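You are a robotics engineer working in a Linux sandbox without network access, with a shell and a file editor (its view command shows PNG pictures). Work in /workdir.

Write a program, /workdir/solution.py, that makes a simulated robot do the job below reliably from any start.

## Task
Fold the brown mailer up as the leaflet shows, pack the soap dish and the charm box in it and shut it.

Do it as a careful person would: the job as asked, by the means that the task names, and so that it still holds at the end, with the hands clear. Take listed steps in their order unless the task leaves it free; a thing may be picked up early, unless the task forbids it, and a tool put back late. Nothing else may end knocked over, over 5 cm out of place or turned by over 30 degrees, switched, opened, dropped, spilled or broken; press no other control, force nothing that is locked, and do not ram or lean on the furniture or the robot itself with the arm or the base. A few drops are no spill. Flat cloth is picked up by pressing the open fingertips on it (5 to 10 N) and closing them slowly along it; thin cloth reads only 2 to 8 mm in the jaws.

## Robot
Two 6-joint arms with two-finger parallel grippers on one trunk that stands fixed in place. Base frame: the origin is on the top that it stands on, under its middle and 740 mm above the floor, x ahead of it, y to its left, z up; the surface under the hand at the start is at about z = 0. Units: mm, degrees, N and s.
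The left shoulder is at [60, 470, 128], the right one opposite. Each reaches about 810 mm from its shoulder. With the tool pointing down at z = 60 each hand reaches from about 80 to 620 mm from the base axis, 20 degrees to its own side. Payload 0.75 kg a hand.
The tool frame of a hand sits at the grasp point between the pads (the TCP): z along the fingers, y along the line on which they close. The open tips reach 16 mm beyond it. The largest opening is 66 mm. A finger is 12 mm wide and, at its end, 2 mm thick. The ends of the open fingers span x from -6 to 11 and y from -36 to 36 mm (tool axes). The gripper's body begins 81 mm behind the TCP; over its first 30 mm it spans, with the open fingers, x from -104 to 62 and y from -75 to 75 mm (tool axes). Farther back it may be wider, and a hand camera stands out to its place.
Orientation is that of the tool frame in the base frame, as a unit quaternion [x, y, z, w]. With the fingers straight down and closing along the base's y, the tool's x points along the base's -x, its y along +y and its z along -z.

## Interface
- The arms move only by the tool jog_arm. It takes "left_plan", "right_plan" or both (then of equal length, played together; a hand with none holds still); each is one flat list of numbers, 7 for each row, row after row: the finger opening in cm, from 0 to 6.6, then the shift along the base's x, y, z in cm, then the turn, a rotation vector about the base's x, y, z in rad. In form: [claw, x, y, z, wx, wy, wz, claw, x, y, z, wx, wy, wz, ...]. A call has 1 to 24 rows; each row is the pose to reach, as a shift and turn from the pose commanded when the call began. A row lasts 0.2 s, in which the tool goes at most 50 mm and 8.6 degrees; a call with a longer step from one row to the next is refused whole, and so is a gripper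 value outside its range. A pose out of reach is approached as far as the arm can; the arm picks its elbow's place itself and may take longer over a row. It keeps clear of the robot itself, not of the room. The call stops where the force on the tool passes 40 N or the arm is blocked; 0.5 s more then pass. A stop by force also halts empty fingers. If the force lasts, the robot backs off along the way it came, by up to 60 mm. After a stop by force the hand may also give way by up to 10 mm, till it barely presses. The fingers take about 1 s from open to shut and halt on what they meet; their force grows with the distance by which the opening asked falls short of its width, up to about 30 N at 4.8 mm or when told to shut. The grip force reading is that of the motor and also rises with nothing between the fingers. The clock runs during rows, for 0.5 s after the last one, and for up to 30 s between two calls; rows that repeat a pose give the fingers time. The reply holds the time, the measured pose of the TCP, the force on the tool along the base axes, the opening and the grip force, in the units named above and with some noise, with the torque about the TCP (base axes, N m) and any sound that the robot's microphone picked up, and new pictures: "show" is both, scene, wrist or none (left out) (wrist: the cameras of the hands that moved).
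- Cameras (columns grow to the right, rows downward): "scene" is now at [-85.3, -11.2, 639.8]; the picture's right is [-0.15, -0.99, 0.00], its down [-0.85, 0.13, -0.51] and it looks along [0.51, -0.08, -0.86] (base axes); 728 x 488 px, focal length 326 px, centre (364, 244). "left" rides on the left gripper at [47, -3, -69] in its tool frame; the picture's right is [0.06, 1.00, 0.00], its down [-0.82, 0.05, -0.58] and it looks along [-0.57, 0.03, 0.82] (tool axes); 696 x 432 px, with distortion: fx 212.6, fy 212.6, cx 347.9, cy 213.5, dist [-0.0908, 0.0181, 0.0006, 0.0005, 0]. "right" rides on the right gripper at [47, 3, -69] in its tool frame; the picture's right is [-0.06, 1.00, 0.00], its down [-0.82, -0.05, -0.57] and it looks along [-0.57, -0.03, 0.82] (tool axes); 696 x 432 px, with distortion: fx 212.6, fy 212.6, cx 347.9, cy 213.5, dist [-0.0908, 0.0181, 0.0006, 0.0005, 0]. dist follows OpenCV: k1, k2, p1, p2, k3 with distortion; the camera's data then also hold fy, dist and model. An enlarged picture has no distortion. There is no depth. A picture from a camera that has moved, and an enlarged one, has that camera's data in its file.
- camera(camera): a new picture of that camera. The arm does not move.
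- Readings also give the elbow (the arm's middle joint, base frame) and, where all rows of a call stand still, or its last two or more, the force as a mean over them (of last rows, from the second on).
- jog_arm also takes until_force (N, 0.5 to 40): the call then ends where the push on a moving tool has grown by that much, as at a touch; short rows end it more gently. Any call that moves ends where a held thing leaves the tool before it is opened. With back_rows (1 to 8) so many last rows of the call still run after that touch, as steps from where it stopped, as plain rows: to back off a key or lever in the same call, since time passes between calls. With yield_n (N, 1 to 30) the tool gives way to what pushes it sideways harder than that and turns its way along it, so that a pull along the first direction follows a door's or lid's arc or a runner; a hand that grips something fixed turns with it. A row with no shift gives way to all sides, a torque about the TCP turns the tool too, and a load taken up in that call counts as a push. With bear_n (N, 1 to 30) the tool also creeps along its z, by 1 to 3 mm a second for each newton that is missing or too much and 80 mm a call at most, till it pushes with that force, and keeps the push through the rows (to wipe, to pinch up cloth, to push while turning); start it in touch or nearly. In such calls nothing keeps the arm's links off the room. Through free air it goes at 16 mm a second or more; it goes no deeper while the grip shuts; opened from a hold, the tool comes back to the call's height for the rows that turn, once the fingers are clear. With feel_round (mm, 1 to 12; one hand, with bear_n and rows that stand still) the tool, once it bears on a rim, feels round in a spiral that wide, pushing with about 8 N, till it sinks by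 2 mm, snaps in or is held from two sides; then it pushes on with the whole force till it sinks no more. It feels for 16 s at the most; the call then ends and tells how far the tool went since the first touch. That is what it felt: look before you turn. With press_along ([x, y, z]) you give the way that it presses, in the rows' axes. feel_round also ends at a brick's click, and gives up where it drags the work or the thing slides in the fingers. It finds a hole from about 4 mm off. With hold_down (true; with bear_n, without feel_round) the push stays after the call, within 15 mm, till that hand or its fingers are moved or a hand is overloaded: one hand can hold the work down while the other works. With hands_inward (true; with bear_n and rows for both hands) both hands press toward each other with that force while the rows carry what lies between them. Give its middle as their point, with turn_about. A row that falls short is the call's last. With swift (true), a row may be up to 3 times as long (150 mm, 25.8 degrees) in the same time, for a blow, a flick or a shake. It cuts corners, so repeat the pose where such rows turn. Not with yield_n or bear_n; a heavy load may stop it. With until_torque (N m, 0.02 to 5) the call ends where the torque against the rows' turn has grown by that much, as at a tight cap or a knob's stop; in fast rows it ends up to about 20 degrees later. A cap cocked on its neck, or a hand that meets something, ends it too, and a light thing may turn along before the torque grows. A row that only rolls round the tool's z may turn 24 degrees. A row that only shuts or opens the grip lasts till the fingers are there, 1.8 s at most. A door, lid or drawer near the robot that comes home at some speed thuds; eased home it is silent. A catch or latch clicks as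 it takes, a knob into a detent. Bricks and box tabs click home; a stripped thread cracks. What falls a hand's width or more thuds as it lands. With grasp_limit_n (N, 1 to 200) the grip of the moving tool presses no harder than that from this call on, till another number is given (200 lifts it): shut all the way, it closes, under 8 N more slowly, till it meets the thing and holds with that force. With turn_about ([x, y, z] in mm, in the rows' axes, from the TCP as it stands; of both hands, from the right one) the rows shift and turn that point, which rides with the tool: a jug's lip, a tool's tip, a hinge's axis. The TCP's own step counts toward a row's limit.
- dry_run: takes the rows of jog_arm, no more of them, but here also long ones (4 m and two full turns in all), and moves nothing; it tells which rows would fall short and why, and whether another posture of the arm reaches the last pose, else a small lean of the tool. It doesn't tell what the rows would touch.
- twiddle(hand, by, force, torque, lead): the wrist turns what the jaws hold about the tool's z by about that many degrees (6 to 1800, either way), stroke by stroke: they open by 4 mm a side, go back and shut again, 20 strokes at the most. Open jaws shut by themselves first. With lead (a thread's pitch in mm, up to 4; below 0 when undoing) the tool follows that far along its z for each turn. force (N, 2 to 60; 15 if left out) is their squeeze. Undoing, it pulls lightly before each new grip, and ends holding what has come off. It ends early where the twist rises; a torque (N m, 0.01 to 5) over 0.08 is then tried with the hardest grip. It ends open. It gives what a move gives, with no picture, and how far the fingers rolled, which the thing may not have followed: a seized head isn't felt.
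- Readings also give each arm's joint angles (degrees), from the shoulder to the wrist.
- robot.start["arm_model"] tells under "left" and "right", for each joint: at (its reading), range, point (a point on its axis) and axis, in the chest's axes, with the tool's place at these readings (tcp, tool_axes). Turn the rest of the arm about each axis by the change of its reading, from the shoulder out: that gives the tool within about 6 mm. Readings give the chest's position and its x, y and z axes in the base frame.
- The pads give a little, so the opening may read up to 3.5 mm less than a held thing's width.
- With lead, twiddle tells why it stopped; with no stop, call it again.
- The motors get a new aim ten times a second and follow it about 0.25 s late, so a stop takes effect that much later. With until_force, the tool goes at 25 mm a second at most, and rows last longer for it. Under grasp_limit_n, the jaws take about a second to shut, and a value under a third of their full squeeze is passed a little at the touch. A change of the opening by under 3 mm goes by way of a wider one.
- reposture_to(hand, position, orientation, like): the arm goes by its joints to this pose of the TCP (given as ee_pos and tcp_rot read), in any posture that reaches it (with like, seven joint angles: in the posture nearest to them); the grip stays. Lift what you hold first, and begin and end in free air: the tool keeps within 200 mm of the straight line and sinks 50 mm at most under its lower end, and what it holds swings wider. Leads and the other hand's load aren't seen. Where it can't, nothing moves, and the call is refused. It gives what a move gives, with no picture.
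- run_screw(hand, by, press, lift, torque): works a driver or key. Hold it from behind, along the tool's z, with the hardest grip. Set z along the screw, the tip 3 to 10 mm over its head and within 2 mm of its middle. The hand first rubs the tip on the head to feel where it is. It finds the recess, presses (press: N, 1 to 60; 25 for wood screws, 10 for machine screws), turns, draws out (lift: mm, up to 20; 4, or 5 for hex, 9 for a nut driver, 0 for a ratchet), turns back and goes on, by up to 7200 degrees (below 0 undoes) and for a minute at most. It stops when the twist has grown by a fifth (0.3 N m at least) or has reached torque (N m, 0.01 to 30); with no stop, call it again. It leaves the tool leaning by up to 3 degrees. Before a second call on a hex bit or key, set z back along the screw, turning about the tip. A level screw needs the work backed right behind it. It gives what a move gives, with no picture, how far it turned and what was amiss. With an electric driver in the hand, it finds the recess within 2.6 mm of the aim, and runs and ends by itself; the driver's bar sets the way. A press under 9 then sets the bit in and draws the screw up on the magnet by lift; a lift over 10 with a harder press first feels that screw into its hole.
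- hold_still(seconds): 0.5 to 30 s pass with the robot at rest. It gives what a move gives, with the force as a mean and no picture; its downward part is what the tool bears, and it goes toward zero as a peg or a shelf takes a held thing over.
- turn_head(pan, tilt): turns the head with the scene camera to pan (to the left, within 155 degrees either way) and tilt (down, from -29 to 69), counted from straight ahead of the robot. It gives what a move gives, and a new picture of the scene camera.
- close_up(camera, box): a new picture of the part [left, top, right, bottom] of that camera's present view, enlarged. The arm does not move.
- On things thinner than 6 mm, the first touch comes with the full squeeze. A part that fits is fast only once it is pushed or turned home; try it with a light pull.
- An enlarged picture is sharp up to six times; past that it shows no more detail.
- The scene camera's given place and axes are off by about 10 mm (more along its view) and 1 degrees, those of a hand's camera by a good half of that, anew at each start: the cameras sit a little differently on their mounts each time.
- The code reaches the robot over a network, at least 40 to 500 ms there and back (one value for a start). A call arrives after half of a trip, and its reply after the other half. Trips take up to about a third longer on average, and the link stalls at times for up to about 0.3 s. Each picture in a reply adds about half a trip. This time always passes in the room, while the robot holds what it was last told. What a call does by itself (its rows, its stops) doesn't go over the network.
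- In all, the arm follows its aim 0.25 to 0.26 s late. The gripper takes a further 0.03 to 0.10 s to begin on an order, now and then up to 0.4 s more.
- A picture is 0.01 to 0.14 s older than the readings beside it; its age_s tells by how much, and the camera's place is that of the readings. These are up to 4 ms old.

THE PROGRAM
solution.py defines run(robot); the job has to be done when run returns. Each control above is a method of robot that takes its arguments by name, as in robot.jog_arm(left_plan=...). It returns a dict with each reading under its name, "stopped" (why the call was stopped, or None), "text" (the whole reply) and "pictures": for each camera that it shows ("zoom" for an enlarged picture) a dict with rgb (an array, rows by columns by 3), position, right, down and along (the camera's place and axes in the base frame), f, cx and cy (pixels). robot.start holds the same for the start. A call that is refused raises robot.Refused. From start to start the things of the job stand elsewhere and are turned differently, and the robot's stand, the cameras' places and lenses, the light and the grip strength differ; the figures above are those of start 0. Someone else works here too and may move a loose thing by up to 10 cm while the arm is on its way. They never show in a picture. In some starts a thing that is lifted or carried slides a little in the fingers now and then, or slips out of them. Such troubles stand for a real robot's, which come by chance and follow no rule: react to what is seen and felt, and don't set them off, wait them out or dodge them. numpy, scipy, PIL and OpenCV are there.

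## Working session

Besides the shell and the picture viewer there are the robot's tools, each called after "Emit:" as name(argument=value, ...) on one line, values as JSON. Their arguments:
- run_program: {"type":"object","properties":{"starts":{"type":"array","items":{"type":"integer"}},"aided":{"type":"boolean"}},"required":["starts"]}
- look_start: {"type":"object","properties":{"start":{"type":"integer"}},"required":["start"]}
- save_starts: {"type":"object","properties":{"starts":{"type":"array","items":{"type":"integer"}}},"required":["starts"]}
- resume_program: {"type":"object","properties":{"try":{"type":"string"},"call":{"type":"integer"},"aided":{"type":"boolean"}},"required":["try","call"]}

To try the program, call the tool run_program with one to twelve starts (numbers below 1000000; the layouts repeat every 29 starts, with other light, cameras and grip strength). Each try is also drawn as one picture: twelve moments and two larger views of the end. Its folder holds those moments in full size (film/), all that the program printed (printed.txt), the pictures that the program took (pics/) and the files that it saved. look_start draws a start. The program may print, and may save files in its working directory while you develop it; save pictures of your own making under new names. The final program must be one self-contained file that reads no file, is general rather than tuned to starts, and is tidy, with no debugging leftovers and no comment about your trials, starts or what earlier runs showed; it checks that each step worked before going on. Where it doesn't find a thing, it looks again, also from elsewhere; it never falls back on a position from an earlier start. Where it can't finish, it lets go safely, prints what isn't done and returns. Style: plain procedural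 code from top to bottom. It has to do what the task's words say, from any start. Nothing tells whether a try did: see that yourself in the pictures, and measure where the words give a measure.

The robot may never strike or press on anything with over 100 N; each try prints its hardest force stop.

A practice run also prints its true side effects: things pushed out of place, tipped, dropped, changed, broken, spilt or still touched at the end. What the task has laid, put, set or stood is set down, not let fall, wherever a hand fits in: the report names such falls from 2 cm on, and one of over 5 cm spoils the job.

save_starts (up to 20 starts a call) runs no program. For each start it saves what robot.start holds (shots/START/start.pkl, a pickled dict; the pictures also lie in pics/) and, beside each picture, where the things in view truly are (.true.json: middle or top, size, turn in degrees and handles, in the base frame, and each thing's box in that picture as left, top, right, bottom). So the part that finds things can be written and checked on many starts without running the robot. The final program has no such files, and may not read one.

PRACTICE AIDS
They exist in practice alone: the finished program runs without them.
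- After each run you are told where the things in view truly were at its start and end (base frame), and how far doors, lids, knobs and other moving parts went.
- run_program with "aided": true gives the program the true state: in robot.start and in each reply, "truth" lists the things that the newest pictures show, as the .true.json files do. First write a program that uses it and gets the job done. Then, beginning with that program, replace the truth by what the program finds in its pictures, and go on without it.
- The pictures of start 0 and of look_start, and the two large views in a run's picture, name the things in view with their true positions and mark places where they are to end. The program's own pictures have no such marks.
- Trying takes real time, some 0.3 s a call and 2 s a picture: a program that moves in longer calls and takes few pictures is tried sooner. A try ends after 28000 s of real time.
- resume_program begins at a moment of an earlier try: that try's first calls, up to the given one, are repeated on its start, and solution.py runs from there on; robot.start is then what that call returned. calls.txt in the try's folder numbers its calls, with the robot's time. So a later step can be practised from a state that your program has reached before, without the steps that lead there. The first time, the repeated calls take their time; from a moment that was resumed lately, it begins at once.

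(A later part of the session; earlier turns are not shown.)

```bash
cd /workdir && ls && cat e.py && cat d_pack.py && cat d_shut.py
```

```text
a_motion.py
b_vision.py
c_find.py
c_track.py
c_wares.py
d_fold.py
d_pack.py
d_shut.py
dev.py
e.py
fake.py
fit1.py
fit2.py
fit3.py
last.sh
lib.py
lib0.py
m.py
mk.py
pics
rect0.py
runs
shots
solution.py
start0
t1.py
t10.py
t2.py
t3.py
t4.py
t5.py
t6.py
t7.py
t8.py
t9.py
tl.py
v
def run(robot):
    robot=begin(robot)
    for name,u in ('soap dish',-37),('charm box',-33):
        place=find_ware(name);hand=hand_for(place)
        print(pick(hand,name,place));mark('picked')
        print(put_in(hand,name,u))
        print(wares_inside(hand))
        stand_clear();locate();mark('packed')
    fold_wing('left');stand_clear();locate({('wing',1):10,'lid':8});mark('wing 1')
    fold_wing('right');stand_clear();locate({('wing',-1):10,'lid':8});mark('wing 2')
    hold_box('left');mark('held')
    crease_tuck('right');mark('creased')
    tuck_in('right');mark('tucked')
    press_lid('right')
    unhold('left',(40,0,50));stand_clear()
    dwell(10);st('end',1)
# ---------------------------------------------------------------- packing

def over(place, z, roll, lean, grip, push=0.):
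    """An aim in the base frame. roll: the way that the tool's -x points. lean: of the hand, in degrees along x and y."""
    return dict(at=np.r_[place[:2], z], roll=roll, swing=np.cross(UP, np.r_[lean, 0.]), grip=grip, finger=0, push=-push * UP, shut=0)


def bearing(hand, place):
    """Direction and distance of a place from the hand's shoulder."""
    x, y = place[:2] - SHOULDER[hand][:2]
    return np.degrees(np.arctan2(y, x)), np.hypot(x, y)


def hand_for(place):
    return 'left' if place[1] > 0 else 'right'


def find_ware(name):
    """Look for a thing with the scene camera, and then with the hands' cameras."""
    for camera in ('scene',) + HANDS:
        place = ware_in(name, *look(camera))
        if place is not None:
            return place
    raise Trouble(f'the {name} was not found')


def pick(hand, name, place):
    """Grip a thing across its width and lift it. False if it is not in the hand."""
    wanted = bearing(hand, place)[0] / 2
    for _ in range(4):
        roll = wanted + (place[2] - wanted + 90) % 180 - 90
        lean = 20 * polar(roll)
        move({hand: [over(place[:2] + lean, 70, roll, lean, 66)]}, step=40, wait=1)
        seen = ware_in(name, *look(hand))
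        print('   seen', seen, place)
        if seen is None:
            return False
        shift, place = np.hypot(*(seen - place)[:2]), seen
        if shift < 15:
            break
    roll += (place[2] - roll + 90) % 180 - 90
    move({hand: [over(place, 30, roll, lean, 66)]}, step=20)
    settle(hand)
    move({hand: [over(place, 1, roll, lean, 66, 2)]}, step=8, wait=1)
    print('   down', miss(hand))
    if miss(hand)[2] < 8:
        move({hand: [dict(at=S[hand]['aim']['at'] + (miss(hand)[2] + 2) * UP, push=np.zeros(3))]})
        move({hand: [dict(grip=WARES[name][1], shut=1)]}, wait=4)
    lifted = move({hand: [dict(at=np.r_[place[:2], 35], push=np.zeros(3))]}, step=12)
    print('   width', S['last'][hand + '_width'])
    return lifted and abs(S['last'][hand + '_width'] - WARES[name][1] + 2) < 6


def put_in(hand, name, u):
    """Carry a thing over the side wall and set it down, tilted a little so that the fingers clear the walls."""
    carried = (go(hand, dict(at=(215, -25, 45), lean=(12, -20), mount=-90), dict(at=(185, -20, 95)), step=25)
               and go(hand, dict(at=(u + 15, -8, 92)), step=25))
    if not carried:
        return False
    settle(hand)
    go(hand, dict(at=(u + 8, -2, 55)), dict(at=(u + 3, 5, 28)), step=12)
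    settle(hand, within=2)
    st('in', 1)
    go(hand, dict(at=(u, 6, 10)), step=5, wait=1)
    st('set', 1)
    go(hand, dict(grip=WARES[name][1] + 9, shut=0), wait=3)
    go(hand, dict(at=(u + 16, -18, 85)), step=15)
    return True


def wares_inside(hand):
    """Where the things lie in the mailer, in its own frame."""
    go(hand, dict(at=(25, -30, 120), lean=(12, -20), mount=-90, grip=0), wait=1)
    picture, view = look(hand)
    places = {name: ware_in(name, picture, view, 3.) for name in WARES}
    return {name: np.r_[to_mailer(np.r_[place[:2], 0.], pose_now())[:2], (place[2] - S['yaw']) % 180 - 90]
            for name, place in places.items() if place is not None}
# ---------------------------------------------------------------- shutting the lid

def hold_box(hand):
    """Press the shut fingers on the top of a side wall."""
    for u in (85, 88, 82):
        go(hand, dict(at=(u + 25, -45, 110), lean=(36, -15), mount=-90, grip=0, finger=0), dict(at=(u, -38, 72)), step=40)
        settle(hand)
        go(hand, dict(at=(u, -38, 61), push=(0, 0, -3)), dict(push=(0, 0, -12)), step=4)
        st('holding', 1)
        if fingertip(hand)[2] > 56:
            return
        go(hand, dict(push=(0, 0, 0)), dict(at=(u + 10, -38, 85)))


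def tuck_aim(angle, along, u):
    """The aim of a hand that holds the upright lid or its tuck, with the tuck bent forward by this angle."""
    tuck = flap_at((0, 0), (0, -1), (-1, 0), 53.)
    return dict(at=np.array([u, 61., 170.]) + along * ray(tuck, 90 - angle), axes=posture(tuck, 90 - angle, -25), finger=0)


def take_lid(hand, along, u):
    """Grip the upright lid from above, that far over the tuck's crease."""
    go(hand, dict(at=(200, 0, 240), lean=(25, 0), mount=0, grip=36, finger=0), tuck_aim(0, 75, u + 40), step=40)
    settle(hand)
    go(hand, tuck_aim(0, along, u), step=20)
    settle(hand)
    go(hand, dict(grip=0), wait=3)
    st('lid', 1)
    return S['last'][hand + '_width'] > 1


def fold_wing(hand):
    """Push a wing round with the fingertips while the other hand holds the lid."""
    def behind(angle, gap=4):
        u, y = 38 * polar(angle) + gap * polar(angle - 90)
        return 76.4 + u, 60 - y, 122
    helper = other(hand)
    take_lid(helper, -14, -5)
    go(helper, dict(push=(0, 0, -4)))
    go(hand, dict(at=(200, 60, 150), lean=(25, 5), mount=-90, grip=0, finger=0), dict(at=(170, 100, 135)), dict(at=(114, 100, 122)), step=40)
    settle(hand)
    for angle, lean in (-15, (25, 5)), (30, (28, 0)), (60, (30, -10)), (90, (30, -20)), (120, (24, -28)), (147, (16, -30)):
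        go(hand, dict(at=behind(angle), lean=lean), step=10)
        st(angle, 1)
    dwell(6)
    st('dwelt', 1)
    go(hand, dict(at=behind(120), lean=(24, -28)), dict(at=behind(85, 8), lean=(30, -20)), dict(at=(140, -10, 130)), step=15)
    S['angles']['wing', side(hand)] = 86.
    go(helper, dict(push=(0, 0, 0), grip=36), tuck_aim(0, 75, 35), dict(at=(200, 0, 240)), step=30)
    st('wing', 1)


def crease_tuck(hand):
    take_lid(hand, 28, 10)
    for angle in 30, 60, 84:
        go(hand, tuck_aim(angle, 28, 10), step=10)
        st(angle, 1)
    dwell(4)
    go(hand, tuck_aim(52, 28, 10), dict(grip=30), tuck_aim(52, 75, 35), step=15)
    S['angles']['tuck'] = 48.
    st('tuck', 1)


def on_tuck(lid, tuck, gap):
    """A point before the tuck's outer face, with the lid's and the tuck's creases at these angles."""
    y, z = (58.5, 61.) + 109 * polar(90 + lid) + 28 * polar(90 + lid + tuck) + gap * polar(lid + tuck)
    return 10., y, z


def tuck_in(hand):
    """Lead the tuck by its outer face, and the lid with it, till it is behind the front wall."""
    go(hand, dict(at=(30, 20, 240), lean=(22, -5), mount=0, grip=0, finger=0), dict(at=on_tuck(0, 48, 16)))
    settle(hand)
    for lid, tuck, lean in (3, 58, -8), (12, 78, -15), (28, 98, -25), (45, 110, -32), (58, 114, -35), (73, 113, -35):
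        go(hand, dict(at=on_tuck(lid, tuck, 3), lean=(22, lean)), step=8)
        st((lid, tuck), 1)
    dwell(3)
    go(hand, dict(at=(10, -66, 76)), dict(at=(10, -75, 110)), step=10)
    st('in', 1)


def press_lid(hand):
    go(hand, dict(at=(10, -60, 135), lean=(20, -10)), dict(at=(10, -22, 115)), step=30)
    for z in 95, 80, 70, 60:
        go(hand, dict(at=(10, -28, z)), step=5)
        st(z, 1);extra(S['last'])
    go(hand, dict(push=(0, 0, -8)), wait=3)
    st('pressed', 1);extra(S['last'])
    dwell(6)
    go(hand, dict(push=(0, 0, 0)), dict(at=(10, -28, 120)), step=10)
    st('off', 1)
```

```bash
cd /workdir && cat a_motion.py && cat dev.py && cat mk.py
```

```text
import numpy as np
import cv2
from scipy.ndimage import map_coordinates
from scipy.spatial import cKDTree
from scipy.spatial.transform import Rotation

HANDS = ('left', 'right')
SHOULDER = {'left': np.array([60., 470., 128.]), 'right': np.array([60., -470., 128.])}
STIFFNESS = np.array([43., 265., 227., 78., 37., 10.4])    # of the joints, N m/rad
SAG = np.array([0., .43, .45, 0., .1, 0.])                 # of the joints under their own weight, degrees
STICK = np.array([.28, .48, .48, .12, .15, .33])           # how far friction keeps them behind, degrees
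DOWN = np.diag([-1., 1., -1.])
UP = np.array([0., 0., 1.])
TIP = np.array([2.5, 0., 16.])                             # from the TCP to the middle of the fingertips
SPREAD = np.array([0., .515, 0.])                          # from there to a fingertip, for each mm of opening
S = {}                                                     # all that the program knows


class Trouble(Exception):
    """A step could not be done."""


# ---------------------------------------------------------------- arm model

def turn(x=0., y=0., z=0.):
    """Rotation matrix of a rotation vector in degrees."""
    return Rotation.from_rotvec(np.radians([x, y, z])).as_matrix()


def wrap(angle):
    return (angle + 180.) % 360. - 180.


def inverse(hand, p, R):
    """Joint angles that put the TCP at p, R."""
    w = p - 199.8 * R[:, 2] - SHOULDER[hand]
    r, d, upper = np.hypot(w[0], w[1]), np.linalg.norm(w), np.hypot(59.55, 300.)
    crank = np.arctan2(59.55, 300.)
    elbow = np.arccos(np.clip((d * d - upper ** 2 - 9e4) / (600. * upper), -1, 1)) + crank
    lift = np.arctan2(r, w[2]) - np.arccos(np.clip((upper ** 2 + d * d - 9e4) / (2 * upper * d), -1, 1)) - crank
    q = np.degrees([np.arctan2(w[1], w[0]), lift, elbow])
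    Q = (turn(z=q[0]) @ turn(y=q[1] + q[2])).T @ R
    wrist = [np.arctan2(Q[1, 2], Q[0, 2]), np.arccos(np.clip(Q[2, 2], -1, 1)), np.arctan2(Q[2, 1], -Q[2, 0])]
    return np.r_[q, np.degrees(wrist)]


def forward(hand, q):
    """Place and axes of the TCP, and the Jacobian there (m, rad)."""
    waist = turn(z=q[0])
    upper = waist @ turn(y=q[1])
    fore = upper @ turn(y=q[2])
    rolled = fore @ turn(z=q[3])
    R = rolled @ turn(y=q[4]) @ turn(z=q[5])
    shoulder = SHOULDER[hand]
    elbow = shoulder + upper @ [59.55, 0., 300.]
    wrist = elbow + 300. * fore[:, 2]
    p = wrist + 199.8 * R[:, 2]
    axes = np.array([waist[:, 2], waist[:, 1], waist[:, 1], fore[:, 2], rolled[:, 1], R[:, 2]])
    points = np.array([shoulder, shoulder, elbow, wrist, wrist, wrist])
    return p, R, np.vstack([np.cross(axes, p - points).T / 1000., axes.T])


def joints(hand):
    """Joint angles as the motors read them."""
    r = S['last']
    return inverse(hand, np.array(r[hand + '_ee_pos']), Rotation.from_quat(r[hand + '_tcp_rot']).as_matrix())


def true_pose(hand, q, errors):
    """Where the tool truly is. errors: of the six joints, of the shoulder's place, and of the camera's seat."""
    p, R, _ = forward(hand, q + errors[:6])
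    return p + errors[6:9], R


def reading(hand):
    return true_pose(hand, joints(hand), S[hand]['errors'])


def axes_of(aim):
    """Tool axes of an aim: rolled about the vertical, then swung away from it."""
    return turn(*aim['swing']) @ turn(z=aim['roll']) @ DOWN


def lever(aim):
    """From the TCP to the fingertip that the aim is about."""
    return axes_of(aim) @ (TIP + SPREAD * aim['finger'] * aim['grip'])


def swing_and_roll(R, guess):
    """The swing and the roll, nearest to a guess, that give these tool axes."""
    axis = np.cross([0., 0., -1.], R[:, 2])
    swing = np.degrees(axis / max(np.linalg.norm(axis), 1e-9) * np.arccos(np.clip(-R[2, 2], -1, 1)))
    flat = turn(*-swing) @ R @ DOWN
    return swing, guess + wrap(np.degrees(np.arctan2(flat[1, 0], flat[0, 0])) - guess)


def adopt(hand):
    """Take the measured pose as the aim."""
    (p, R), q, arm = reading(hand), joints(hand), S[hand]
    swing, roll = swing_and_roll(R, q[0] - q[5] - q[3] * np.cos(np.radians(q[4])))
    grip = arm['aim']['grip'] if 'aim' in arm else min(66., S['last'][hand + '_width'])
    arm.update(aim=dict(at=p + R @ TIP, swing=swing, roll=roll, grip=grip, finger=0, push=np.zeros(3), shut=0), q=q)


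def resync(hand):
    """After a stop, the robot holds the measured pose."""
    adopt(hand)
    S[hand].update(way=np.zeros(6), sent=forward(hand, joints(hand) - S[hand]['sag'])[:2])


def joints_for(hand, aim):
    errors = S[hand]['errors']
    return inverse(hand, aim['at'] - lever(aim) - errors[6:9], axes_of(aim)) - errors[:6]


def command(hand, aim):
    """The pose to command so that the soft, sticky joints come to the aim and push as asked."""
    arm, q = S[hand], joints_for(hand, aim)
    arm['way'] = np.clip(arm['way'] + wrap(q - arm['q']) / .15, -1, 1)
    arm['q'] = q
    torque = forward(hand, q)[2].T @ np.r_[aim['push'], np.cross(lever(aim) / 1000., aim['push'])]
    return forward(hand, q - arm['sag'] + STICK * arm['way'] + np.degrees(torque / STIFFNESS))[:2]


def send(rows, **options):
    """Play rows of (place, axes, opening) for both hands. False if a call was stopped."""
    for first in range(0, len(rows['left']), 24):
        plans = {}
        for hand in HANDS:
            p0, R0 = S[hand]['sent']
            plans[hand + '_plan'] = [float(v) for p, R, grip in rows[hand][first:first + 24] for v in
                                     (grip / 10, *(p - p0) / 10, *Rotation.from_matrix(R @ R0.T).as_rotvec())]
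        S['last'] = S['robot'].jog_arm(**plans, **options)
        S['clicks'] = S.get('clicks', 0) + S['last']['text'].count('click')
        if S['last']['stopped'] or 'short' in S['last']['text']:
            extra(S['last'])
            for hand in HANDS:
                resync(hand)
            return False
        for hand in HANDS:
            S[hand]['sent'] = rows[hand][first:first + 24][-1][:2]
    return True


def move(paths, step=30., wait=0, **options):
    """Move along lists of aims, one list a hand, played side by side. step is in mm a row."""
    rows = {hand: [] for hand in HANDS}
    for k in range(max(len(path) for path in paths.values())):
        legs, count = {}, 1
        for hand in HANDS:
            old = dict(S[hand]['aim'])
            new = {**old, **(paths[hand][k] if k < len(paths.get(hand, ())) else {})}
            shift = lever({**old, 'finger': new['finger']}) - lever(old)
            old.update(at=old['at'] + shift, finger=new['finger'])
            if k >= len(paths.get(hand, ())) or 'at' not in paths[hand][k]:
                new['at'] = old['at']
            angle = np.linalg.norm(new['swing'] - old['swing']) + abs(new['roll'] - old['roll'])
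            count = max(count, np.linalg.norm(new['at'] - old['at']) / step, angle / 6.,
                        np.linalg.norm(new['push'] - old['push']) / 3., abs(new['grip'] - old['grip']) / 12.)
            legs[hand] = old, new
        count = int(np.ceil(count))
        for hand, (old, new) in legs.items():
            for i in range(1, count + 1):
                aim = {key: old[key] + (new[key] - old[key]) * i / count for key in new}
                rows[hand].append((*command(hand, aim), 0. if new['shut'] else aim['grip']))
            S[hand]['aim'] = new
    for hand in HANDS:
        rows[hand] += rows[hand][-1:] * wait
    return send(rows, **options)


def settle(*hands, within=1.2):
    """Bring hands that are in free air closer to their aims, by learning how their joints sag here."""
    for _ in range(2):
        off = [hand for hand in hands if np.linalg.norm(miss(hand)) > within]
        for hand in off:
            arm = S[hand]
            error = np.clip(wrap(joints(hand) - arm['q']), -1.5, 1.5)
            arm['sag'] = arm['sag'] + error
            arm['way'] = np.where(abs(error) > .08, -np.sign(error), arm['way'])
        if off:
            move({hand: [{}] for hand in off}, wait=1)


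def miss(hand):
    """From the aim to where the aimed fingertip is."""
    (p, R), now = reading(hand), S[hand]['aim']
    return p + R @ (TIP + SPREAD * now['finger'] * now['grip']) - now['at']


# ---------------------------------------------------------------- aims in the mailer's frame

def side(hand):
    """+1 for the hand on the mailer's +x side, -1 for the other."""
    return 1 if (turn(z=S['yaw'])[1, 0] > 0) == (hand == 'left') else -1


def side_axes(hand):
    """Columns: outward to this hand's side, toward the lid, up."""
    return turn(z=S['yaw']) * [side(hand), 1, 1]


def aim(hand, at=None, lean=None, mount=None, grip=None, finger=None, push=None, axes=None, shut=None):
    """An aim in the hand's side axes, from the middle of the mailer's floor.

    lean: degrees that the hand leans outward and toward the lid. mount: the way that the tool's -x points,
    0 inward, 90 to the lid, -90 to the front. finger: +1 or -1 to aim with the finger that lies toward the lid
    or the front at mount 0 (inward or outward at mount -90), 0 for the middle. push: the force to exert.
    """
    M, out = side_axes(hand), {}
    handed = side(hand)
    if at is not None:
        out['at'] = S['centre'] + M @ at
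    if lean is not None:
        out['swing'] = np.cross([0., 0., 1.], M @ [lean[0], lean[1], 0.])
    natural = -90. if hand == 'left' else 90.
    if axes is not None:
        z, x = -M @ axes[0], -M @ axes[1]
        out['swing'], out['roll'] = swing_and_roll(np.c_[x, np.cross(z, x), z], natural / 2)
    if mount is not None:
        out['roll'] = natural + wrap(S['yaw'] + 90. + 90. * handed - natural) - handed * mount
    if grip is not None:
        out['grip'] = float(grip)
    if finger is not None:
        out['finger'] = -handed * finger
    if push is not None:
        out['push'] = M @ push
    if shut is not None:
        out['shut'] = shut
    return out


def fingertip(hand):
    """Where the readings put the aimed fingertip, in the hand's side axes."""
    p, R = reading(hand)
    offset = TIP + SPREAD * S[hand]['aim']['finger'] * S['last'][hand + '_width']
    return side_axes(hand).T @ (p + R @ offset - S['centre'])


def force(hand):
    return side_axes(hand).T @ S['last'][hand + '_wrist_force']
import pickle
np.set_printoptions(precision=1,suppress=True,linewidth=200)
class Wrap:
    def __init__(s,robot,n): s.r=robot;s.start=robot.start;s.Refused=robot.Refused;s.n=n;s.states={}
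    def __getattr__(s,k):
        def f(**kw):
            s.n+=1
            return getattr(s.r,k)(**kw)
        return f
def mark(tag=''):
    w=S['robot'];w.states[w.n]=pickle.dumps({a:({x:y for x,y in b.items() if x!='pictures'} if a=='last' else b) for a,b in S.items() if a not in('robot','sights')})
    pickle.dump(w.states,open('states.pkl','wb'));print('MARK',w.n,tag,'t',S['last']['time'])
def begin(robot):
    w=Wrap(robot,RESUME[0] if RESUME else 0)
    if RESUME: S.update(pickle.loads(RESUME[1]));S['robot']=w;[S[h]['aim'].setdefault('shut',0) for h in HANDS]
    else: prepare(w)
    S.setdefault('angles',dict.fromkeys(PANELS,0.))
    return w
def extra(r):
    print('   |',' | '.join(l for l in r['text'].split('\n') if not l.startswith(('left_','right_','time','chest','head','truth','left j','right j','stops so')))[:400])
def A(r=None):
    r=r or S['robot'].camera(camera='scene');o={t['name'][13:]:t['now'] for t in r.get('truth',[]) if 'now' in t}
    for t in r.get('truth',[]):
        if t['name']=='brown mailer lid': o['Z']=t['centre'][2]
    m=[(*map(int,t['centre']),t['yaw'],t['tilt']) for t in r.get('truth',[]) if t['name']=='brown mailer']
    return ' '.join(''.join(w[0] for w in k.split())+('g' if 'wing' in k else '')+'=%.0f'%v for k,v in sorted(o.items()) if abs(v)>1.5)+' '+str(m)
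def st(tag='',look=False):
    print(' ',tag,*[f"{h[0]}{fingertip(h)} F{force(h).round().astype(int)}w{S['last'][h+'_width']:.0f}" for h in HANDS if fingertip(h)[0]<185 or fingertip(h)[2]<90],A(None if look else S['last']))
def err(h): return side_axes(h).T@miss(h)
def show_q(h,**k): print('   q',h,joints_for(h,{**S[h]['aim'],**aim(h,**k)}))
def zoom(P=(0,0,30),w=200):
    c=S['robot'].camera(camera='scene')['pictures']['scene'];u,v=project(c,view_of(c),S['centre']+turn(z=S['yaw'])@P)[0]
    return S['robot'].close_up(camera='scene',box=[int(u-w/2),int(v-w*.4),int(u+w/2),int(v+w*.4)])
_command=command
WARN={}
def command(hand,aim):
    q0=S[hand]['q'];r=_command(hand,aim);q=S[hand]['q'];w=[]
    if q[4]<11: w.append('singular')
    if not(-102<q[1]<68 and 6<q[2]<174 and abs(q[3])<165 and q[4]<123 and abs(q[5])<168): w.append('limit')
    if abs(q-q0).max()>25: w.append('jump')
    if w:
        key=(hand,tuple(w),tuple(np.round(aim['at']/40)))
        if key not in WARN: WARN[key]=1;print('   WARN',hand,w,q.round(0),'at',side_axes(hand).T@(aim['at']-S['centre']))
    return r
def report(pose,angles,loose):
    t=[t for t in S['last'].get('truth',[]) if t['name']=='brown mailer']
    print('   locate',pose,pose-pose_now(),' '.join(f"{''.join(map(str,k))}={v:.0f}" for k,v in angles.items() if v),'| true',A(S['last']))
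    n=S['robot'].n
    pickle.dump(dict(sights=[{k:(np.uint8(v) if k in('card','valid') else v) for k,v in s.items() if isinstance(k,str)} for s in S['sights']],pose=pose_now(),angles=S['angles'],loose=dict(loose),fit=(pose,angles),truth=A(S['last'])),open(f'loc{n}.pkl','wb'))
import sys,pickle,glob
res=None
if len(sys.argv)>1:
    d=glob.glob(f'runs/{int(sys.argv[1]):03d}_*')[0];n=int(sys.argv[2]);res=(n,pickle.load(open(d+'/states.pkl','rb'))[n])
open('solution.py','w').write(f'RESUME={res!r}\n'+''.join(open(f).read()+'\n\n' for f in sorted(glob.glob('[a-d]_*.py'))+['dev.py','e.py']))
```

```bash
cd /workdir && cat d_fold.py
```

```text
# ---------------------------------------------------------------- folding

def other(hand):
    return HANDS[1 - HANDS.index(hand)]


def polar(angle):
    return np.array([np.cos(np.radians(angle)), np.sin(np.radians(angle))])


def go(hand, *aims, **options):
    """Move one hand through aims, each given as the keywords of aim."""
    return move({hand: [aim(hand, **one) for one in aims]}, **options)


def away():
    """+1 if the lid lies away from the robot, -1 if toward it."""
    return 1 if wrap(S['yaw']) < 0 else -1


def dwell(seconds):
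    """Give a crease time to set."""
    S['last'] = S['robot'].hold_still(seconds=seconds)


def hold(hand, u, y, lean, mount=0, push=12., over=70.):
    """Press the shut fingers on the card, to keep the mailer in its place."""
    go(hand, dict(at=(u, y, over), lean=lean, mount=mount, grip=0, finger=0), dict(at=(u, y, 14)), step=40)
    go(hand, dict(at=(u, y, 5)), dict(push=(0, 0, -push)), step=5)


def unhold(hand, by=(0, 0, 65)):
    at = fingertip(hand)
    go(hand, dict(push=(0, 0, 0)), dict(at=at + 15 * UP), dict(at=at + by))


def slide(goal):
    """Drag the blank to a pose, with a fingertip of each hand pressed on it."""
    for _ in range(4):
        start = pose_now()
        change = np.r_[goal[:2] - start[:2], wrap(goal[2] - start[2])]
        if np.hypot(*change[:2]) < 7 and abs(change[2]) < 3:
            return
        move({hand: [aim(hand, (160, -8, 70), (25, 0), -90, 0, 0), aim(hand, (128, -8, 13))] for hand in HANDS}, step=40)
        move({hand: [aim(hand, (128, -8, 4.5), push=(0, 0, -5))] for hand in HANDS}, step=5)
        st('down')
        paths = {hand: [] for hand in HANDS}
        for part in (.25, .5, .75, 1.):
            set_frame(start + part * change)
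            for hand in HANDS:
                one = aim(hand, (128, -8, 4.5), (25, 0), -90)
                one['push'] = np.r_[1.5 * change[:2] / max(np.hypot(*change[:2]), 10), -5.]
                paths[hand].append(one)
        move(paths, step=12)
        st('slid')
        move({hand: [aim(hand, push=(0, 0, 0)), aim(hand, (140, -8, 30)), aim(hand, (190, -20, 80))] for hand in HANDS})
        stand_clear()
        locate()


def flap_at(hinge, out, mount, length):
    """A flat flap: a point of its hinge, the way out to its edge, and the way along the hinge that a hand faces."""
    return dict(root=np.r_[hinge, 2.], out=np.r_[out, 0.], mount=np.r_[mount, 0.], length=length)


def ray(flap, angle):
    return polar(angle) @ [flap['out'], UP]


def posture(flap, angle, skew):
    """The axes of a hand that lies in the flap's plane at this angle, skewed along the hinge."""
    c, s = polar(skew)
    return c * ray(flap, angle) + s * flap['mount'], c * flap['mount'] - s * ray(flap, angle)


def pry(hand, flap, skew, under=0., angle=38., press=7.5):
    """Press a finger's pad on the edge of a flat flap and carry the edge along its arc. False if it got away.

    under: how far the finger can reach below the flap, where that juts out over the table's edge."""
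    root, out, radius = flap['root'] - (.5 + under) * UP, flap['out'], flap['length'] + .5
    before, down = root + (radius + 7) * out, UP * (under == 0)
    go(hand, dict(at=before + 50 * UP, axes=posture(flap, 72 - .6 * under, skew), grip=40 + 1.5 * under, finger=-np.cross(flap['mount'], out)[2]),
       dict(at=before + 10 * down), step=40)
    settle(hand)
    go(hand, dict(at=before, push=-5 * down), dict(at=root + radius * out, push=-6 * down),
       dict(push=-press * out - 6 * down), step=4)
    st('edge')
    radius = np.clip((fingertip(hand) - root) @ out, radius - 3, radius + 3)
    go(hand, *[dict(at=root + radius * ray(flap, a), push=.5 * ray(flap, a + 90) - press * (1 + a / 70) * ray(flap, a))
               for a in np.linspace(0, angle, 5)], step=4)
    st('arc')
    return (fingertip(hand) - root) @ ray(flap, angle) > radius - 4


def scoop(hand, flap, skew):
    """Slip a finger under a flap that has been pried up, and grip it at about 52 degrees."""
    root, out, length = flap['root'], flap['out'], flap['length']
    go(hand, dict(at=root + (length + 13) * out + 40 * UP, axes=posture(flap, 52, skew), grip=30,
                  finger=-np.cross(flap['mount'], out)[2]), dict(at=root + (length + 13) * out + 8 * UP))
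    settle(hand)
    st('pried')
    go(hand, dict(at=root + (length + 7) * out, push=-2 * UP))
    go(hand, *[dict(at=root + length * ray(flap, a) - under * ray(flap, 52), push=-out)
               for a, under in ((12, 10), (22, 12), (34, 16), (43, 21), (50, 26))], step=5)
    go(hand, dict(grip=0, push=(0, 0, 0)), wait=3)
    st('grip')
    return S['last'][hand + '_width'] > 1


def take_flap(hand, flap, angle, holder):
    """Pry a flat flap up and grip it, while the other hand holds the mailer down."""
    for _ in range(5):
        hold(other(hand), *holder, push=20, over=90)
        pry(hand, flap, 3, angle=angle)
        go(hand, dict(at=flap['root'] + (flap['length'] + 11) * ray(flap, angle), push=(0, 0, 0)))
        if scoop(hand, flap, 10):
            return
        go(hand, dict(at=flap['root'] + 90 * ray(flap, 50)))
        unhold(other(hand), (0, 0, 90))
        stand_clear()
        locate()
    raise Trouble('a flap could not be gripped')


def press_crease(hand, end, following):
    """Press a wall that the other hand holds bent over, so hard that it will rest nearly upright.

    end: +1 for the back wall, -1 for the front one. following: the other hand's aim meanwhile."""
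    wall = flap_at((62, end * 56.5), (0, end), (-1, 0), 59.)

    def on(angle):
        return wall['root'] + 48 * ray(wall, angle) + 2 * ray(wall, angle - 90)
    go(hand, dict(at=on(132) + (70, 10 * end, 60), lean=(22, 14 * (end > 0)), mount=0, grip=0, finger=0),
       dict(at=on(132) + 20 * UP), dict(at=on(137)), step=25)
    move({hand: [aim(hand, on(148), push=17 * ray(wall, 260))], other(hand): [aim(other(hand), **following)]}, step=3)
    st('pressed', 1)
    dwell(8)
    st('dwelt', 1)
    S['angles'].update({('back ear' if end > 0 else 'front ear', s): -13. for s in (1, -1)})
    go(hand, dict(push=(0, 0, 0)), dict(at=on(130) + 20 * UP), dict(at=(200, end * 60, 110)))


def raise_front_wall(hand, under):
    """Lift the front wall by its edge, take it, and bend it so far over that it stays up."""
    helper, wall = other(hand), flap_at((48, -56.5), (0, -1), (-1, 0), 59.5)
    hold(helper, 30, -15, (18, 24), push=18)
    print(pry(hand, wall, -20, under, press=3.5))
    go(hand, *[dict(at=wall['root'] + 59.5 * ray(wall, a) - deep * ray(wall, 78) + 2 * ray(wall, -8), push=1.5 * ray(wall, a + 90),
                    axes=posture(wall, 78, -12), grip=36) for a, deep in ((52, 14), (66, 20), (78, 25))], step=6)
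    st('stood')
    go(hand, dict(grip=0, push=(0, 0, 0)), wait=3)
    st('grip')
    if S['last'][hand + '_width'] < 1:
        raise Trouble('a flap could not be gripped')
    unhold(helper, (140, 30, 100))
    mark('front gripped')
    bend_front_wall(hand)


def bend_front_wall(hand):
    helper, wall = other(hand), flap_at((48, -56.5), (0, -1), (-1, 0), 59.5)

    def swung(angle, down):
        return dict(at=wall['root'] + 34 * ray(wall, angle), axes=posture(wall, min(angle, 142), -12), finger=0, push=-down * UP)
    go(hand, *[swung(angle, 3) for angle in (95, 110, 125, 137)], step=8)
    st('over')
    press_crease(helper, -1, swung(147, 3))
    go(hand, *[swung(angle, 2) for angle in (135, 120, 105, 92)], dict(grip=36, push=(0, 0, 0)), step=8)
    st('open')
    go(hand, dict(at=(48, -58, 90)))
    S['angles']['front'] = 87.


def wing_aim(wall, wing, pivot, along=66., out=24.):
    """The aim of a hand that holds the wing, with the lid in line with the back wall."""
    r, n = np.r_[0., polar(wall + 2)], np.r_[0., polar(wall + 92)]
    w = polar(wing) @ [(1., 0., 0.), n]
    c, s = polar(pivot)
    up_hand = c * w + s * r
    at = np.r_[76.4, (56.5, 2.) + 59 * polar(wall)] + along * r + (out + 6) * w - 6 * up_hand
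    return dict(at=at, axes=(up_hand, away() * (c * r - s * w)))


def raise_back_wall(hand):
    """Take the lid by a wing and swing it, with the back wall, so far over that the wall stays up."""
    helper = other(hand)
    wing = flap_at((76.4, 181), (1, 0), (0, away()), 50.6)
    take_flap(hand, wing, 38, (25, 170, (25, -10), 0))
    unhold(helper, (0, 0, 80))
    hold(helper, 70, -5, (45, 0), 90 * away(), 14, 80)
    mark('gripped')

    def swung(wall, wing, pivot, down):
        return dict(**wing_aim(wall, wing, pivot), finger=0,
                    push=(40 + 1.2 * wall) / 125 * np.r_[0, polar(wall + 90)] - down * np.r_[0, polar(wall)])
    for step in (15, 50, 8, 0), (35, 45, 25, 0), (60, 36, 42, 0), (80, 25, 50, 2), (97, 15, 55, 8):
        go(hand, swung(*step), step=12)
        st(step)
    unhold(helper, (90, 0, 70))
    for wall, wing, down in (115, 0, 5), (135, -20, 3):
        go(hand, dict(**wing_aim(wall, wing, 60), push=-down * UP), step=12)
        st(wall)
    mark('back over')
    press_crease(helper, 1, dict(**wing_aim(146, -28, 60), push=-2 * UP))
    go(hand, *[wing_aim(wall, wing, 60) for wall, wing in ((130, -22), (115, -14), (100, -8))], step=12)
    st('back')
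    go(hand, dict(grip=30, push=(0, 0, 0)), wait=2)
    go(hand, wing_aim(95, -8, 55, along=100, out=80))
    S['angles']['back'] = 86.
    st('free')


def sweep_ear(hand, end, leans):
    """Push an ear round with the fingertips, low down, so far that it springs back to a right angle.

    end: +1 for the back ear, -1 for the front one. leans: of the hand, at each 30 degrees."""
    def behind(angle, z, gap):
        u, y = 42 * polar(angle) + gap * polar(angle - 90)
        return 85 + u, end * (58.5 - y), z
    go(hand, dict(at=(200, end * 60, 80), lean=(leans[0][0], -20), mount=-90, grip=0, finger=0), dict(at=(170, end * 110, 45), lean=leans[0]),
       dict(at=(122, end * 112, 12)), step=30)
    settle(hand)
    go(hand, dict(at=behind(-15, 11, 14)), step=12)
    for angle, z, lean in zip((10, 30, 60, 90, 120, 149), (11, 14, 19, 20, 20, 17), leans):
        go(hand, dict(at=behind(angle, z, 4), lean=lean), step=10)
    dwell(6)
    st('dwelt', 1)
    go(hand, dict(at=behind(120, 20, 4), lean=leans[4]), dict(at=behind(90, 20, 8), lean=leans[3]), dict(at=(130, end * 5, 45), lean=(35, -10)), step=15)
    S['angles']['back ear' if end > 0 else 'front ear', side(hand)] = 88.
    st('ear', 1)


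def fold_ears(hand):
    helper = other(hand)
    hold(helper, 112, 0, (25, 0), -90, 20)
    sweep_ear(hand, 1, ((52, -3), (52, -3), (46, -12), (33, -25), (20, -28), (10, -30)))
    sweep_ear(hand, -1, ((25, -20), (25, -18), (28, -10), (28, 0), (28, 0), (25, 10)))
    unhold(helper, (60, -10, 70))
    stand_clear()
    locate({'front': 8, 'back': 8})


def square_walls(hand):
    """Push the front wall, and the lid with the back wall, upright again."""
    go(hand, dict(at=(170, -90, 130), lean=(25, -12), mount=-90, grip=0, finger=0), dict(at=(68, -112, 90)), dict(at=(68, -105, 46)),
       dict(at=(68, -70, 46)))
    go(hand, dict(at=(68, -54, 46)), step=5, wait=1)
    st('front', 1)
    go(hand, dict(at=(68, -90, 60)), dict(at=(170, -80, 150), lean=(25, 0)), dict(at=(200, 60, 200)), dict(at=(190, 170, 210)),
       dict(at=(55, 170, 195), lean=(20, 10)), step=40)
    go(hand, dict(at=(55, 100, 200)), dict(at=(55, 44, 200)), step=12, wait=1)
    st('back', 1)
    go(hand, dict(at=(55, 80, 240)), dict(at=(220, 60, 240), lean=(20, 0)), step=40)


def on_side_flap(wall, roll, along):
    """The point that far along the inner wall, with the outer wall and both top creases bent by these angles."""
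    u, z = (88.3, 2.) + 59 * polar(wall) + 6.9 * polar(wall + roll) + along * polar(wall + 2 * roll)
    return np.array([u, -14., z])


def raise_side_wall(hand):
    flap = flap_at((152.5, -10), (1, 0), (0, -1), 59.)
    take_flap(hand, flap, 50, (22, -20, (20, 0), -90))
    go(hand, *[dict(at=on_side_flap(wall, (slope - wall) / 2, 32), axes=posture(flap, slope, 8), finger=0)
               for wall, slope in ((20, 58), (45, 68), (70, 80), (88, 90))], step=10)
    st('up', 1)
    dwell(3)
    go(hand, dict(at=on_side_flap(60, 8, 32), axes=posture(flap, 76, 8)), dict(grip=40), dict(at=(150, -16, 135)))
    st('free', 1)


def roll_side_wall(hand):
    """Roll the raised flap over the ears with one finger, till the fingers have the double wall between them."""
    def rolled(wall, roll, lean, grip):
        return dict(at=on_side_flap(wall, roll, 36) + np.insert(2 * polar(wall + 2 * roll - 90), 1, 0), lean=(lean, -14), grip=grip)
    go(hand, dict(at=(190, -14, 125), lean=(27, -14), mount=-90, grip=60, finger=1), dict(at=(175, -14, 90)))
    go(hand, *[rolled(*step) for step in ((58, 11, 27, 60), (82, 12, 27, 60), (88, 22, 27, 60), (89, 34, 27, 60), (89, 45, 25, 54),
                                          (89, 55, 20, 49))], step=10)
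    st('rolled', 1)
    unhold(other(hand), (0, 0, 80))
    go(other(hand), dict(at=(200, 0, 110)))
    go(hand, rolled(89, 65, 14, 40), dict(at=(54, -14, 27), lean=(4, -14)), dict(at=(61, -14, 16), lean=(-8, -14), grip=32), step=6)
    st('deep', 1)
    mark('deep')


def seat_side_wall(hand):
    """Squeeze the double wall and draw it down till its tabs click into the slots. False if they did not."""
    def squeeze(grip, z, down=0):
        for _ in range(4):
            if go(hand, dict(at=(90.5, -14, z), lean=(-8, -14), finger=-1, grip=grip, push=(0, 0, -down)), step=3, wait=1):
                return
    S['clicks'] = 0
    for _ in range(3):
        for grip in (24, 17, 9, 12):
            squeeze(grip, 21)
        st('squeezed', 1)
        squeeze(12, 13, 5)
        st(('seated', S['clicks']), 1)
        if S['clicks'] > 1:
            break
    go(hand, dict(at=(96, -14, 20), grip=24, push=(0, 0, 0)), dict(at=(96, -20, 85), lean=(0, -14)), step=15)
    S['angles'].update({('outer', side(hand)): 90., ('top', side(hand)): 85., ('inner', side(hand)): 95., 'front': 88., 'back': 88.})
    return S['clicks'] > 0
```

Emit:
resume_program(try="075_start16", call=332, aided=true)

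```text
start 16: the program ran to its end; ended at 860 s after 172 calls; force stops 0; side effects: none; picture: runs/076_start16/film.png
truly, at the start (base frame, mm): brown mailer middle [215.0, -18.0, 2.0], turned 88.0 degrees; soap dish middle [146.0, 312.0, 9.0], turned -58.0 degrees; brown mailer inside top [211.0, -18.0, 3.0], turned 88.0 degrees; charm box middle [223.0, -353.0, 9.0], turned 34.0 degrees; brown mailer right front ear middle [303.0, 89.0, 2.0], turned to -0.0 degrees (shut 90.0, open 0.0); brown mailer right outer wall middle [219.0, 100.0, 2.0], turned to -0.0 degrees (shut 90.0, open 0.0); brown mailer right wall top middle [219.0, 132.0, 2.0], turned to 0.0 degrees (shut 90.0, open 0.0); brown mailer right inner wall middle [220.0, 165.0, 2.0], turned to 0.0 degrees (shut 90.0, open 0.0); brown mailer front wall middle [301.0, -21.0, 2.0], turned to 0.0 degrees (shut 90.0, open 0.0); brown mailer left front ear middle [296.0, -131.0, 2.0], turned to -0.0 degrees (shut 90.0, open 0.0); brown mailer right back ear middle [134.0, 94.0, 2.0], turned to 0.0 degrees (shut 90.0, open 0.0); brown mailer left wall top middle [211.0, -169.0, 2.0], turned to 0.0 degrees (shut 90.0, open 0.0); brown mailer left outer wall middle [212.0, -136.0, 2.0], turned to -0.0 degrees (shut 90.0, open 0.0); brown mailer left inner wall middle [210.0, -201.0, 2.0], turned to 0.0 degrees (shut 90.0, open 0.0); brown mailer back wall middle [129.0, -16.0, 2.0], turned to -0.0 degrees (shut 90.0, open 0.0); brown mailer left back ear middle [127.0, -126.0, 2.0], turned to 0.0 degrees (shut 90.0, open 0.0)
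truly, at the end (base frame, mm): brown mailer middle [203.0, 0.0, 2.0], turned 79.0 degrees; soap dish middle [189.0, -38.0, 12.0], turned -9.0 degrees; brown mailer inside top [199.0, 1.0, 3.0], turned 79.0 degrees; charm box middle [201.0, 35.0, 12.0], turned -13.0 degrees; brown mailer right lid wing middle [206.0, 79.0, 95.0], turned to 85.8 degrees (shut 90.0, open 0.0); brown mailer right wall top middle [219.0, 84.0, 61.0], turned to 82.9 degrees (shut 90.0, open 0.0); brown mailer right outer wall middle [220.0, 87.0, 31.0], turned to 89.5 degrees (shut 90.0, open 0.0); brown mailer right front ear middle [252.0, 77.0, 31.0], turned to 89.5 degrees (shut 90.0, open 0.0); brown mailer left front ear middle [219.0, -90.0, 31.0], turned to 89.5 degrees (shut 90.0, open 0.0); brown mailer right inner wall middle [218.0, 80.0, 32.0], turned to 96.3 degrees (shut 90.0, open 0.0); brown mailer left wall top middle [186.0, -84.0, 61.0], turned to 82.0 degrees (shut 90.0, open 0.0); brown mailer left lid wing middle [176.0, -75.0, 95.0], turned to 86.0 degrees (shut 90.0, open 0.0); brown mailer right back ear middle [186.0, 90.0, 32.0], turned to 89.5 degrees (shut 90.0, open 0.0); brown mailer left outer wall middle [186.0, -87.0, 31.0], turned to 89.5 degrees (shut 90.0, open 0.0); brown mailer left inner wall middle [187.0, -80.0, 32.0], turned to 97.2 degrees (shut 90.0, open 0.0); brown mailer tuck flap middle [228.0, -5.0, 148.0], turned to 63.8 degrees (shut 90.0, open 0.0)
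truly, parts that move: brown mailer right front ear turns from 90 (shut) to 0 (open) degrees: -0 at the start, -0 to 90 on the way, 89.5 at the end; brown mailer right outer wall turns from 90 (shut) to 0 (open) degrees: -0 at the start, -0 to 90.4 on the way, 89.5 at the end; brown mailer right wall top turns from 90 (shut) to 0 (open) degrees: 0 at the start, 0 to 98.3 on the way, 82.9 at the end; brown mailer right inner wall turns from 90 (shut) to 0 (open) degrees: 0 at the start, 0 to 109.1 on the way, 96.3 at the end; brown mailer front wall turns from 90 (shut) to 0 (open) degrees: 0 at the start, 0 to 88.6 on the way, 86.2 at the end; brown mailer left front ear turns from 90 (shut) to 0 (open) degrees: -0 at the start, -0 to 90.2 on the way, 89.5 at the end; brown mailer right back ear turns from 90 (shut) to 0 (open) degrees: 0 at the start, 0 to 89.9 on the way, 89.5 at the end; brown mailer left wall top turns from 90 (shut) to 0 (open) degrees: 0 at the start, -0.8 to 98.1 on the way, 82 at the end
 rfe=90 riw=96 rlwg=86 row=90 rwt=83 tf=47 [(226, -5, 2, 91.0, 0)]
  (12, 78) l[ 84.7 -38.7  62.7] F[ 1  1 15]w0 r[  8.1  11.9 174.3] F[2 2 2]w0 Z=113 bw=91 fw=86 liw=97 llwg=86 lwt=82 l=15 rfe=90 riw=96 rlwg=86 row=90 rwt=83 tf=54 [(226, -5, 2, 91.0, 0)]
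  (28, 98) l[ 84.7 -38.7  62.7] F[ 1  1 15]w0 r[  7.9 -21.4 150.6] F[0 0 4]w0 Z=106 bw=91 fw=86 liw=97 llwg=86 lwt=82 l=33 rfe=90 riw=96 rlwg=86 row=90 rwt=83 tf=70 [(226, -5, 2, 91.0, 0)]
  (45, 110) l[ 84.7 -38.7  62.7] F[ 1  1 17]w0 r[  8.3 -43.7 122.3] F[-3 -3  5]w0 Z=95 fw=86 lfe=90 liw=97 llwg=88 lwt=82 l=50 rfe=90 riw=96 rlwg=88 row=90 rwt=83 tf=76 [(225, -5, 2, 90.0, 0)]
  (58, 114) l[ 84.5 -38.2  62.9] F[-1  2 15]w0 r[  9.7 -48.   93.5] F[0 0 2]w0 Z=81 fw=86 lfe=90 liw=97 llwg=88 lwt=82 l=67 rfe=90 riw=96 rlwg=88 row=90 rwt=83 tf=65 [(216, -1, 2, 85.0, 0)]
  (73, 113) l[ 84.4 -38.2  62.9] F[ 0  0 14]w0 r[ 10.4 -52.7  66.7] F[-2 -3  2]w0 Z=68 fw=86 lfe=90 liw=97 llwg=89 lwt=82 l=81 rfe=90 riw=96 rlwg=89 row=90 rwt=83 tf=62 [(216, 0, 2, 84.0, 0)]
  in l[ 84.4 -38.1  62.9] F[-1  1 16]w0 r[ 10.2 -74.2 106.1] F[ 1  0 -1]w0 Z=89 bw=91 fw=86 lfe=90 llwg=88 lwt=82 l=57 rfe=90 riw=96 rlwg=88 row=90 rwt=83 tf=49 [(215, 0, 2, 84.0, 0)]
MARK 486 tucked t 820.4
  95 l[ 84.3 -38.1  62.9] F[ 0  0 15]w0 r[ 10.1 -32.9  97.3] F[-2 -3  2]w0 Z=104 fw=86 lfe=90 liw=97 llwg=87 lwt=82 l=42 rfe=90 riw=96 rlwg=86 row=90 rwt=83 tf=100 [(215, 0, 2, 84.0, 0)]
   | 
  80 l[ 84.3 -38.1  62.9] F[ 1  1 15]w0 r[ 10.2 -33.3  81.1] F[ 0 -2  3]w0 Z=100 fw=86 lfe=90 liw=97 llwg=88 low=90 lwt=82 l=49 rfe=90 riw=96 rlwg=88 row=90 rwt=83 [(214, 0, 2, 83.0, 0)]
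   | 
  70 l[ 84.3 -38.1  62.9] F[ 0  0 15]w0 r[ 10.6 -33.7  71.8] F[-2 -3  2]w0 Z=96 fw=86 lfe=90 liw=97 llwg=88 low=90 lwt=82 l=54 rfe=90 riw=96 rlwg=88 row=90 rwt=83 [(214, 0, 2, 83.0, 0)]
   | 
  60 l[ 84.3 -38.1  62.9] F[ 0  1 14]w0 r[ 10.4 -34.   60.7] F[ 0 -2  2]w0 Z=92 fw=86 lfe=90 liw=97 llwg=88 low=90 lwt=82 l=59 rfe=90 riw=96 rlwg=88 row=90 rwt=83 [(214, 0, 2, 83.0, 0)]
   | 
  pressed l[ 84.2 -38.   62.9] F[-2  1 14]w0 r[ 13.2 -34.   52.2] F[-2 -4  3]w0 Z=89 fw=86 lfe=90 liw=97 llwg=88 low=90 lwt=82 l=63 rfe=90 riw=96 rlwg=88 row=90 rwt=83 [(213, 1, 2, 83.0, 0)]
   | 
  off l[ 84.  -37.9  62.9] F[-1  1 15]w0 r[ 13.2 -33.  115.2] F[ 1 -1 -1]w0 Z=107 fw=86 lfe=90 liw=97 llwg=86 lwt=82 l=37 rfe=90 riw=96 rlwg=86 row=90 rwt=83 tf=85 [(212, 1, 2, 82.0, 0)]
  end Z=106 lfe=90 liw=97 llwg=86 low=90 lwt=82 l=38 rfe=90 riw=96 rlwg=86 row=90 rwt=83 tf=64 [(203, 0, 2, 79.0, 0)]
```

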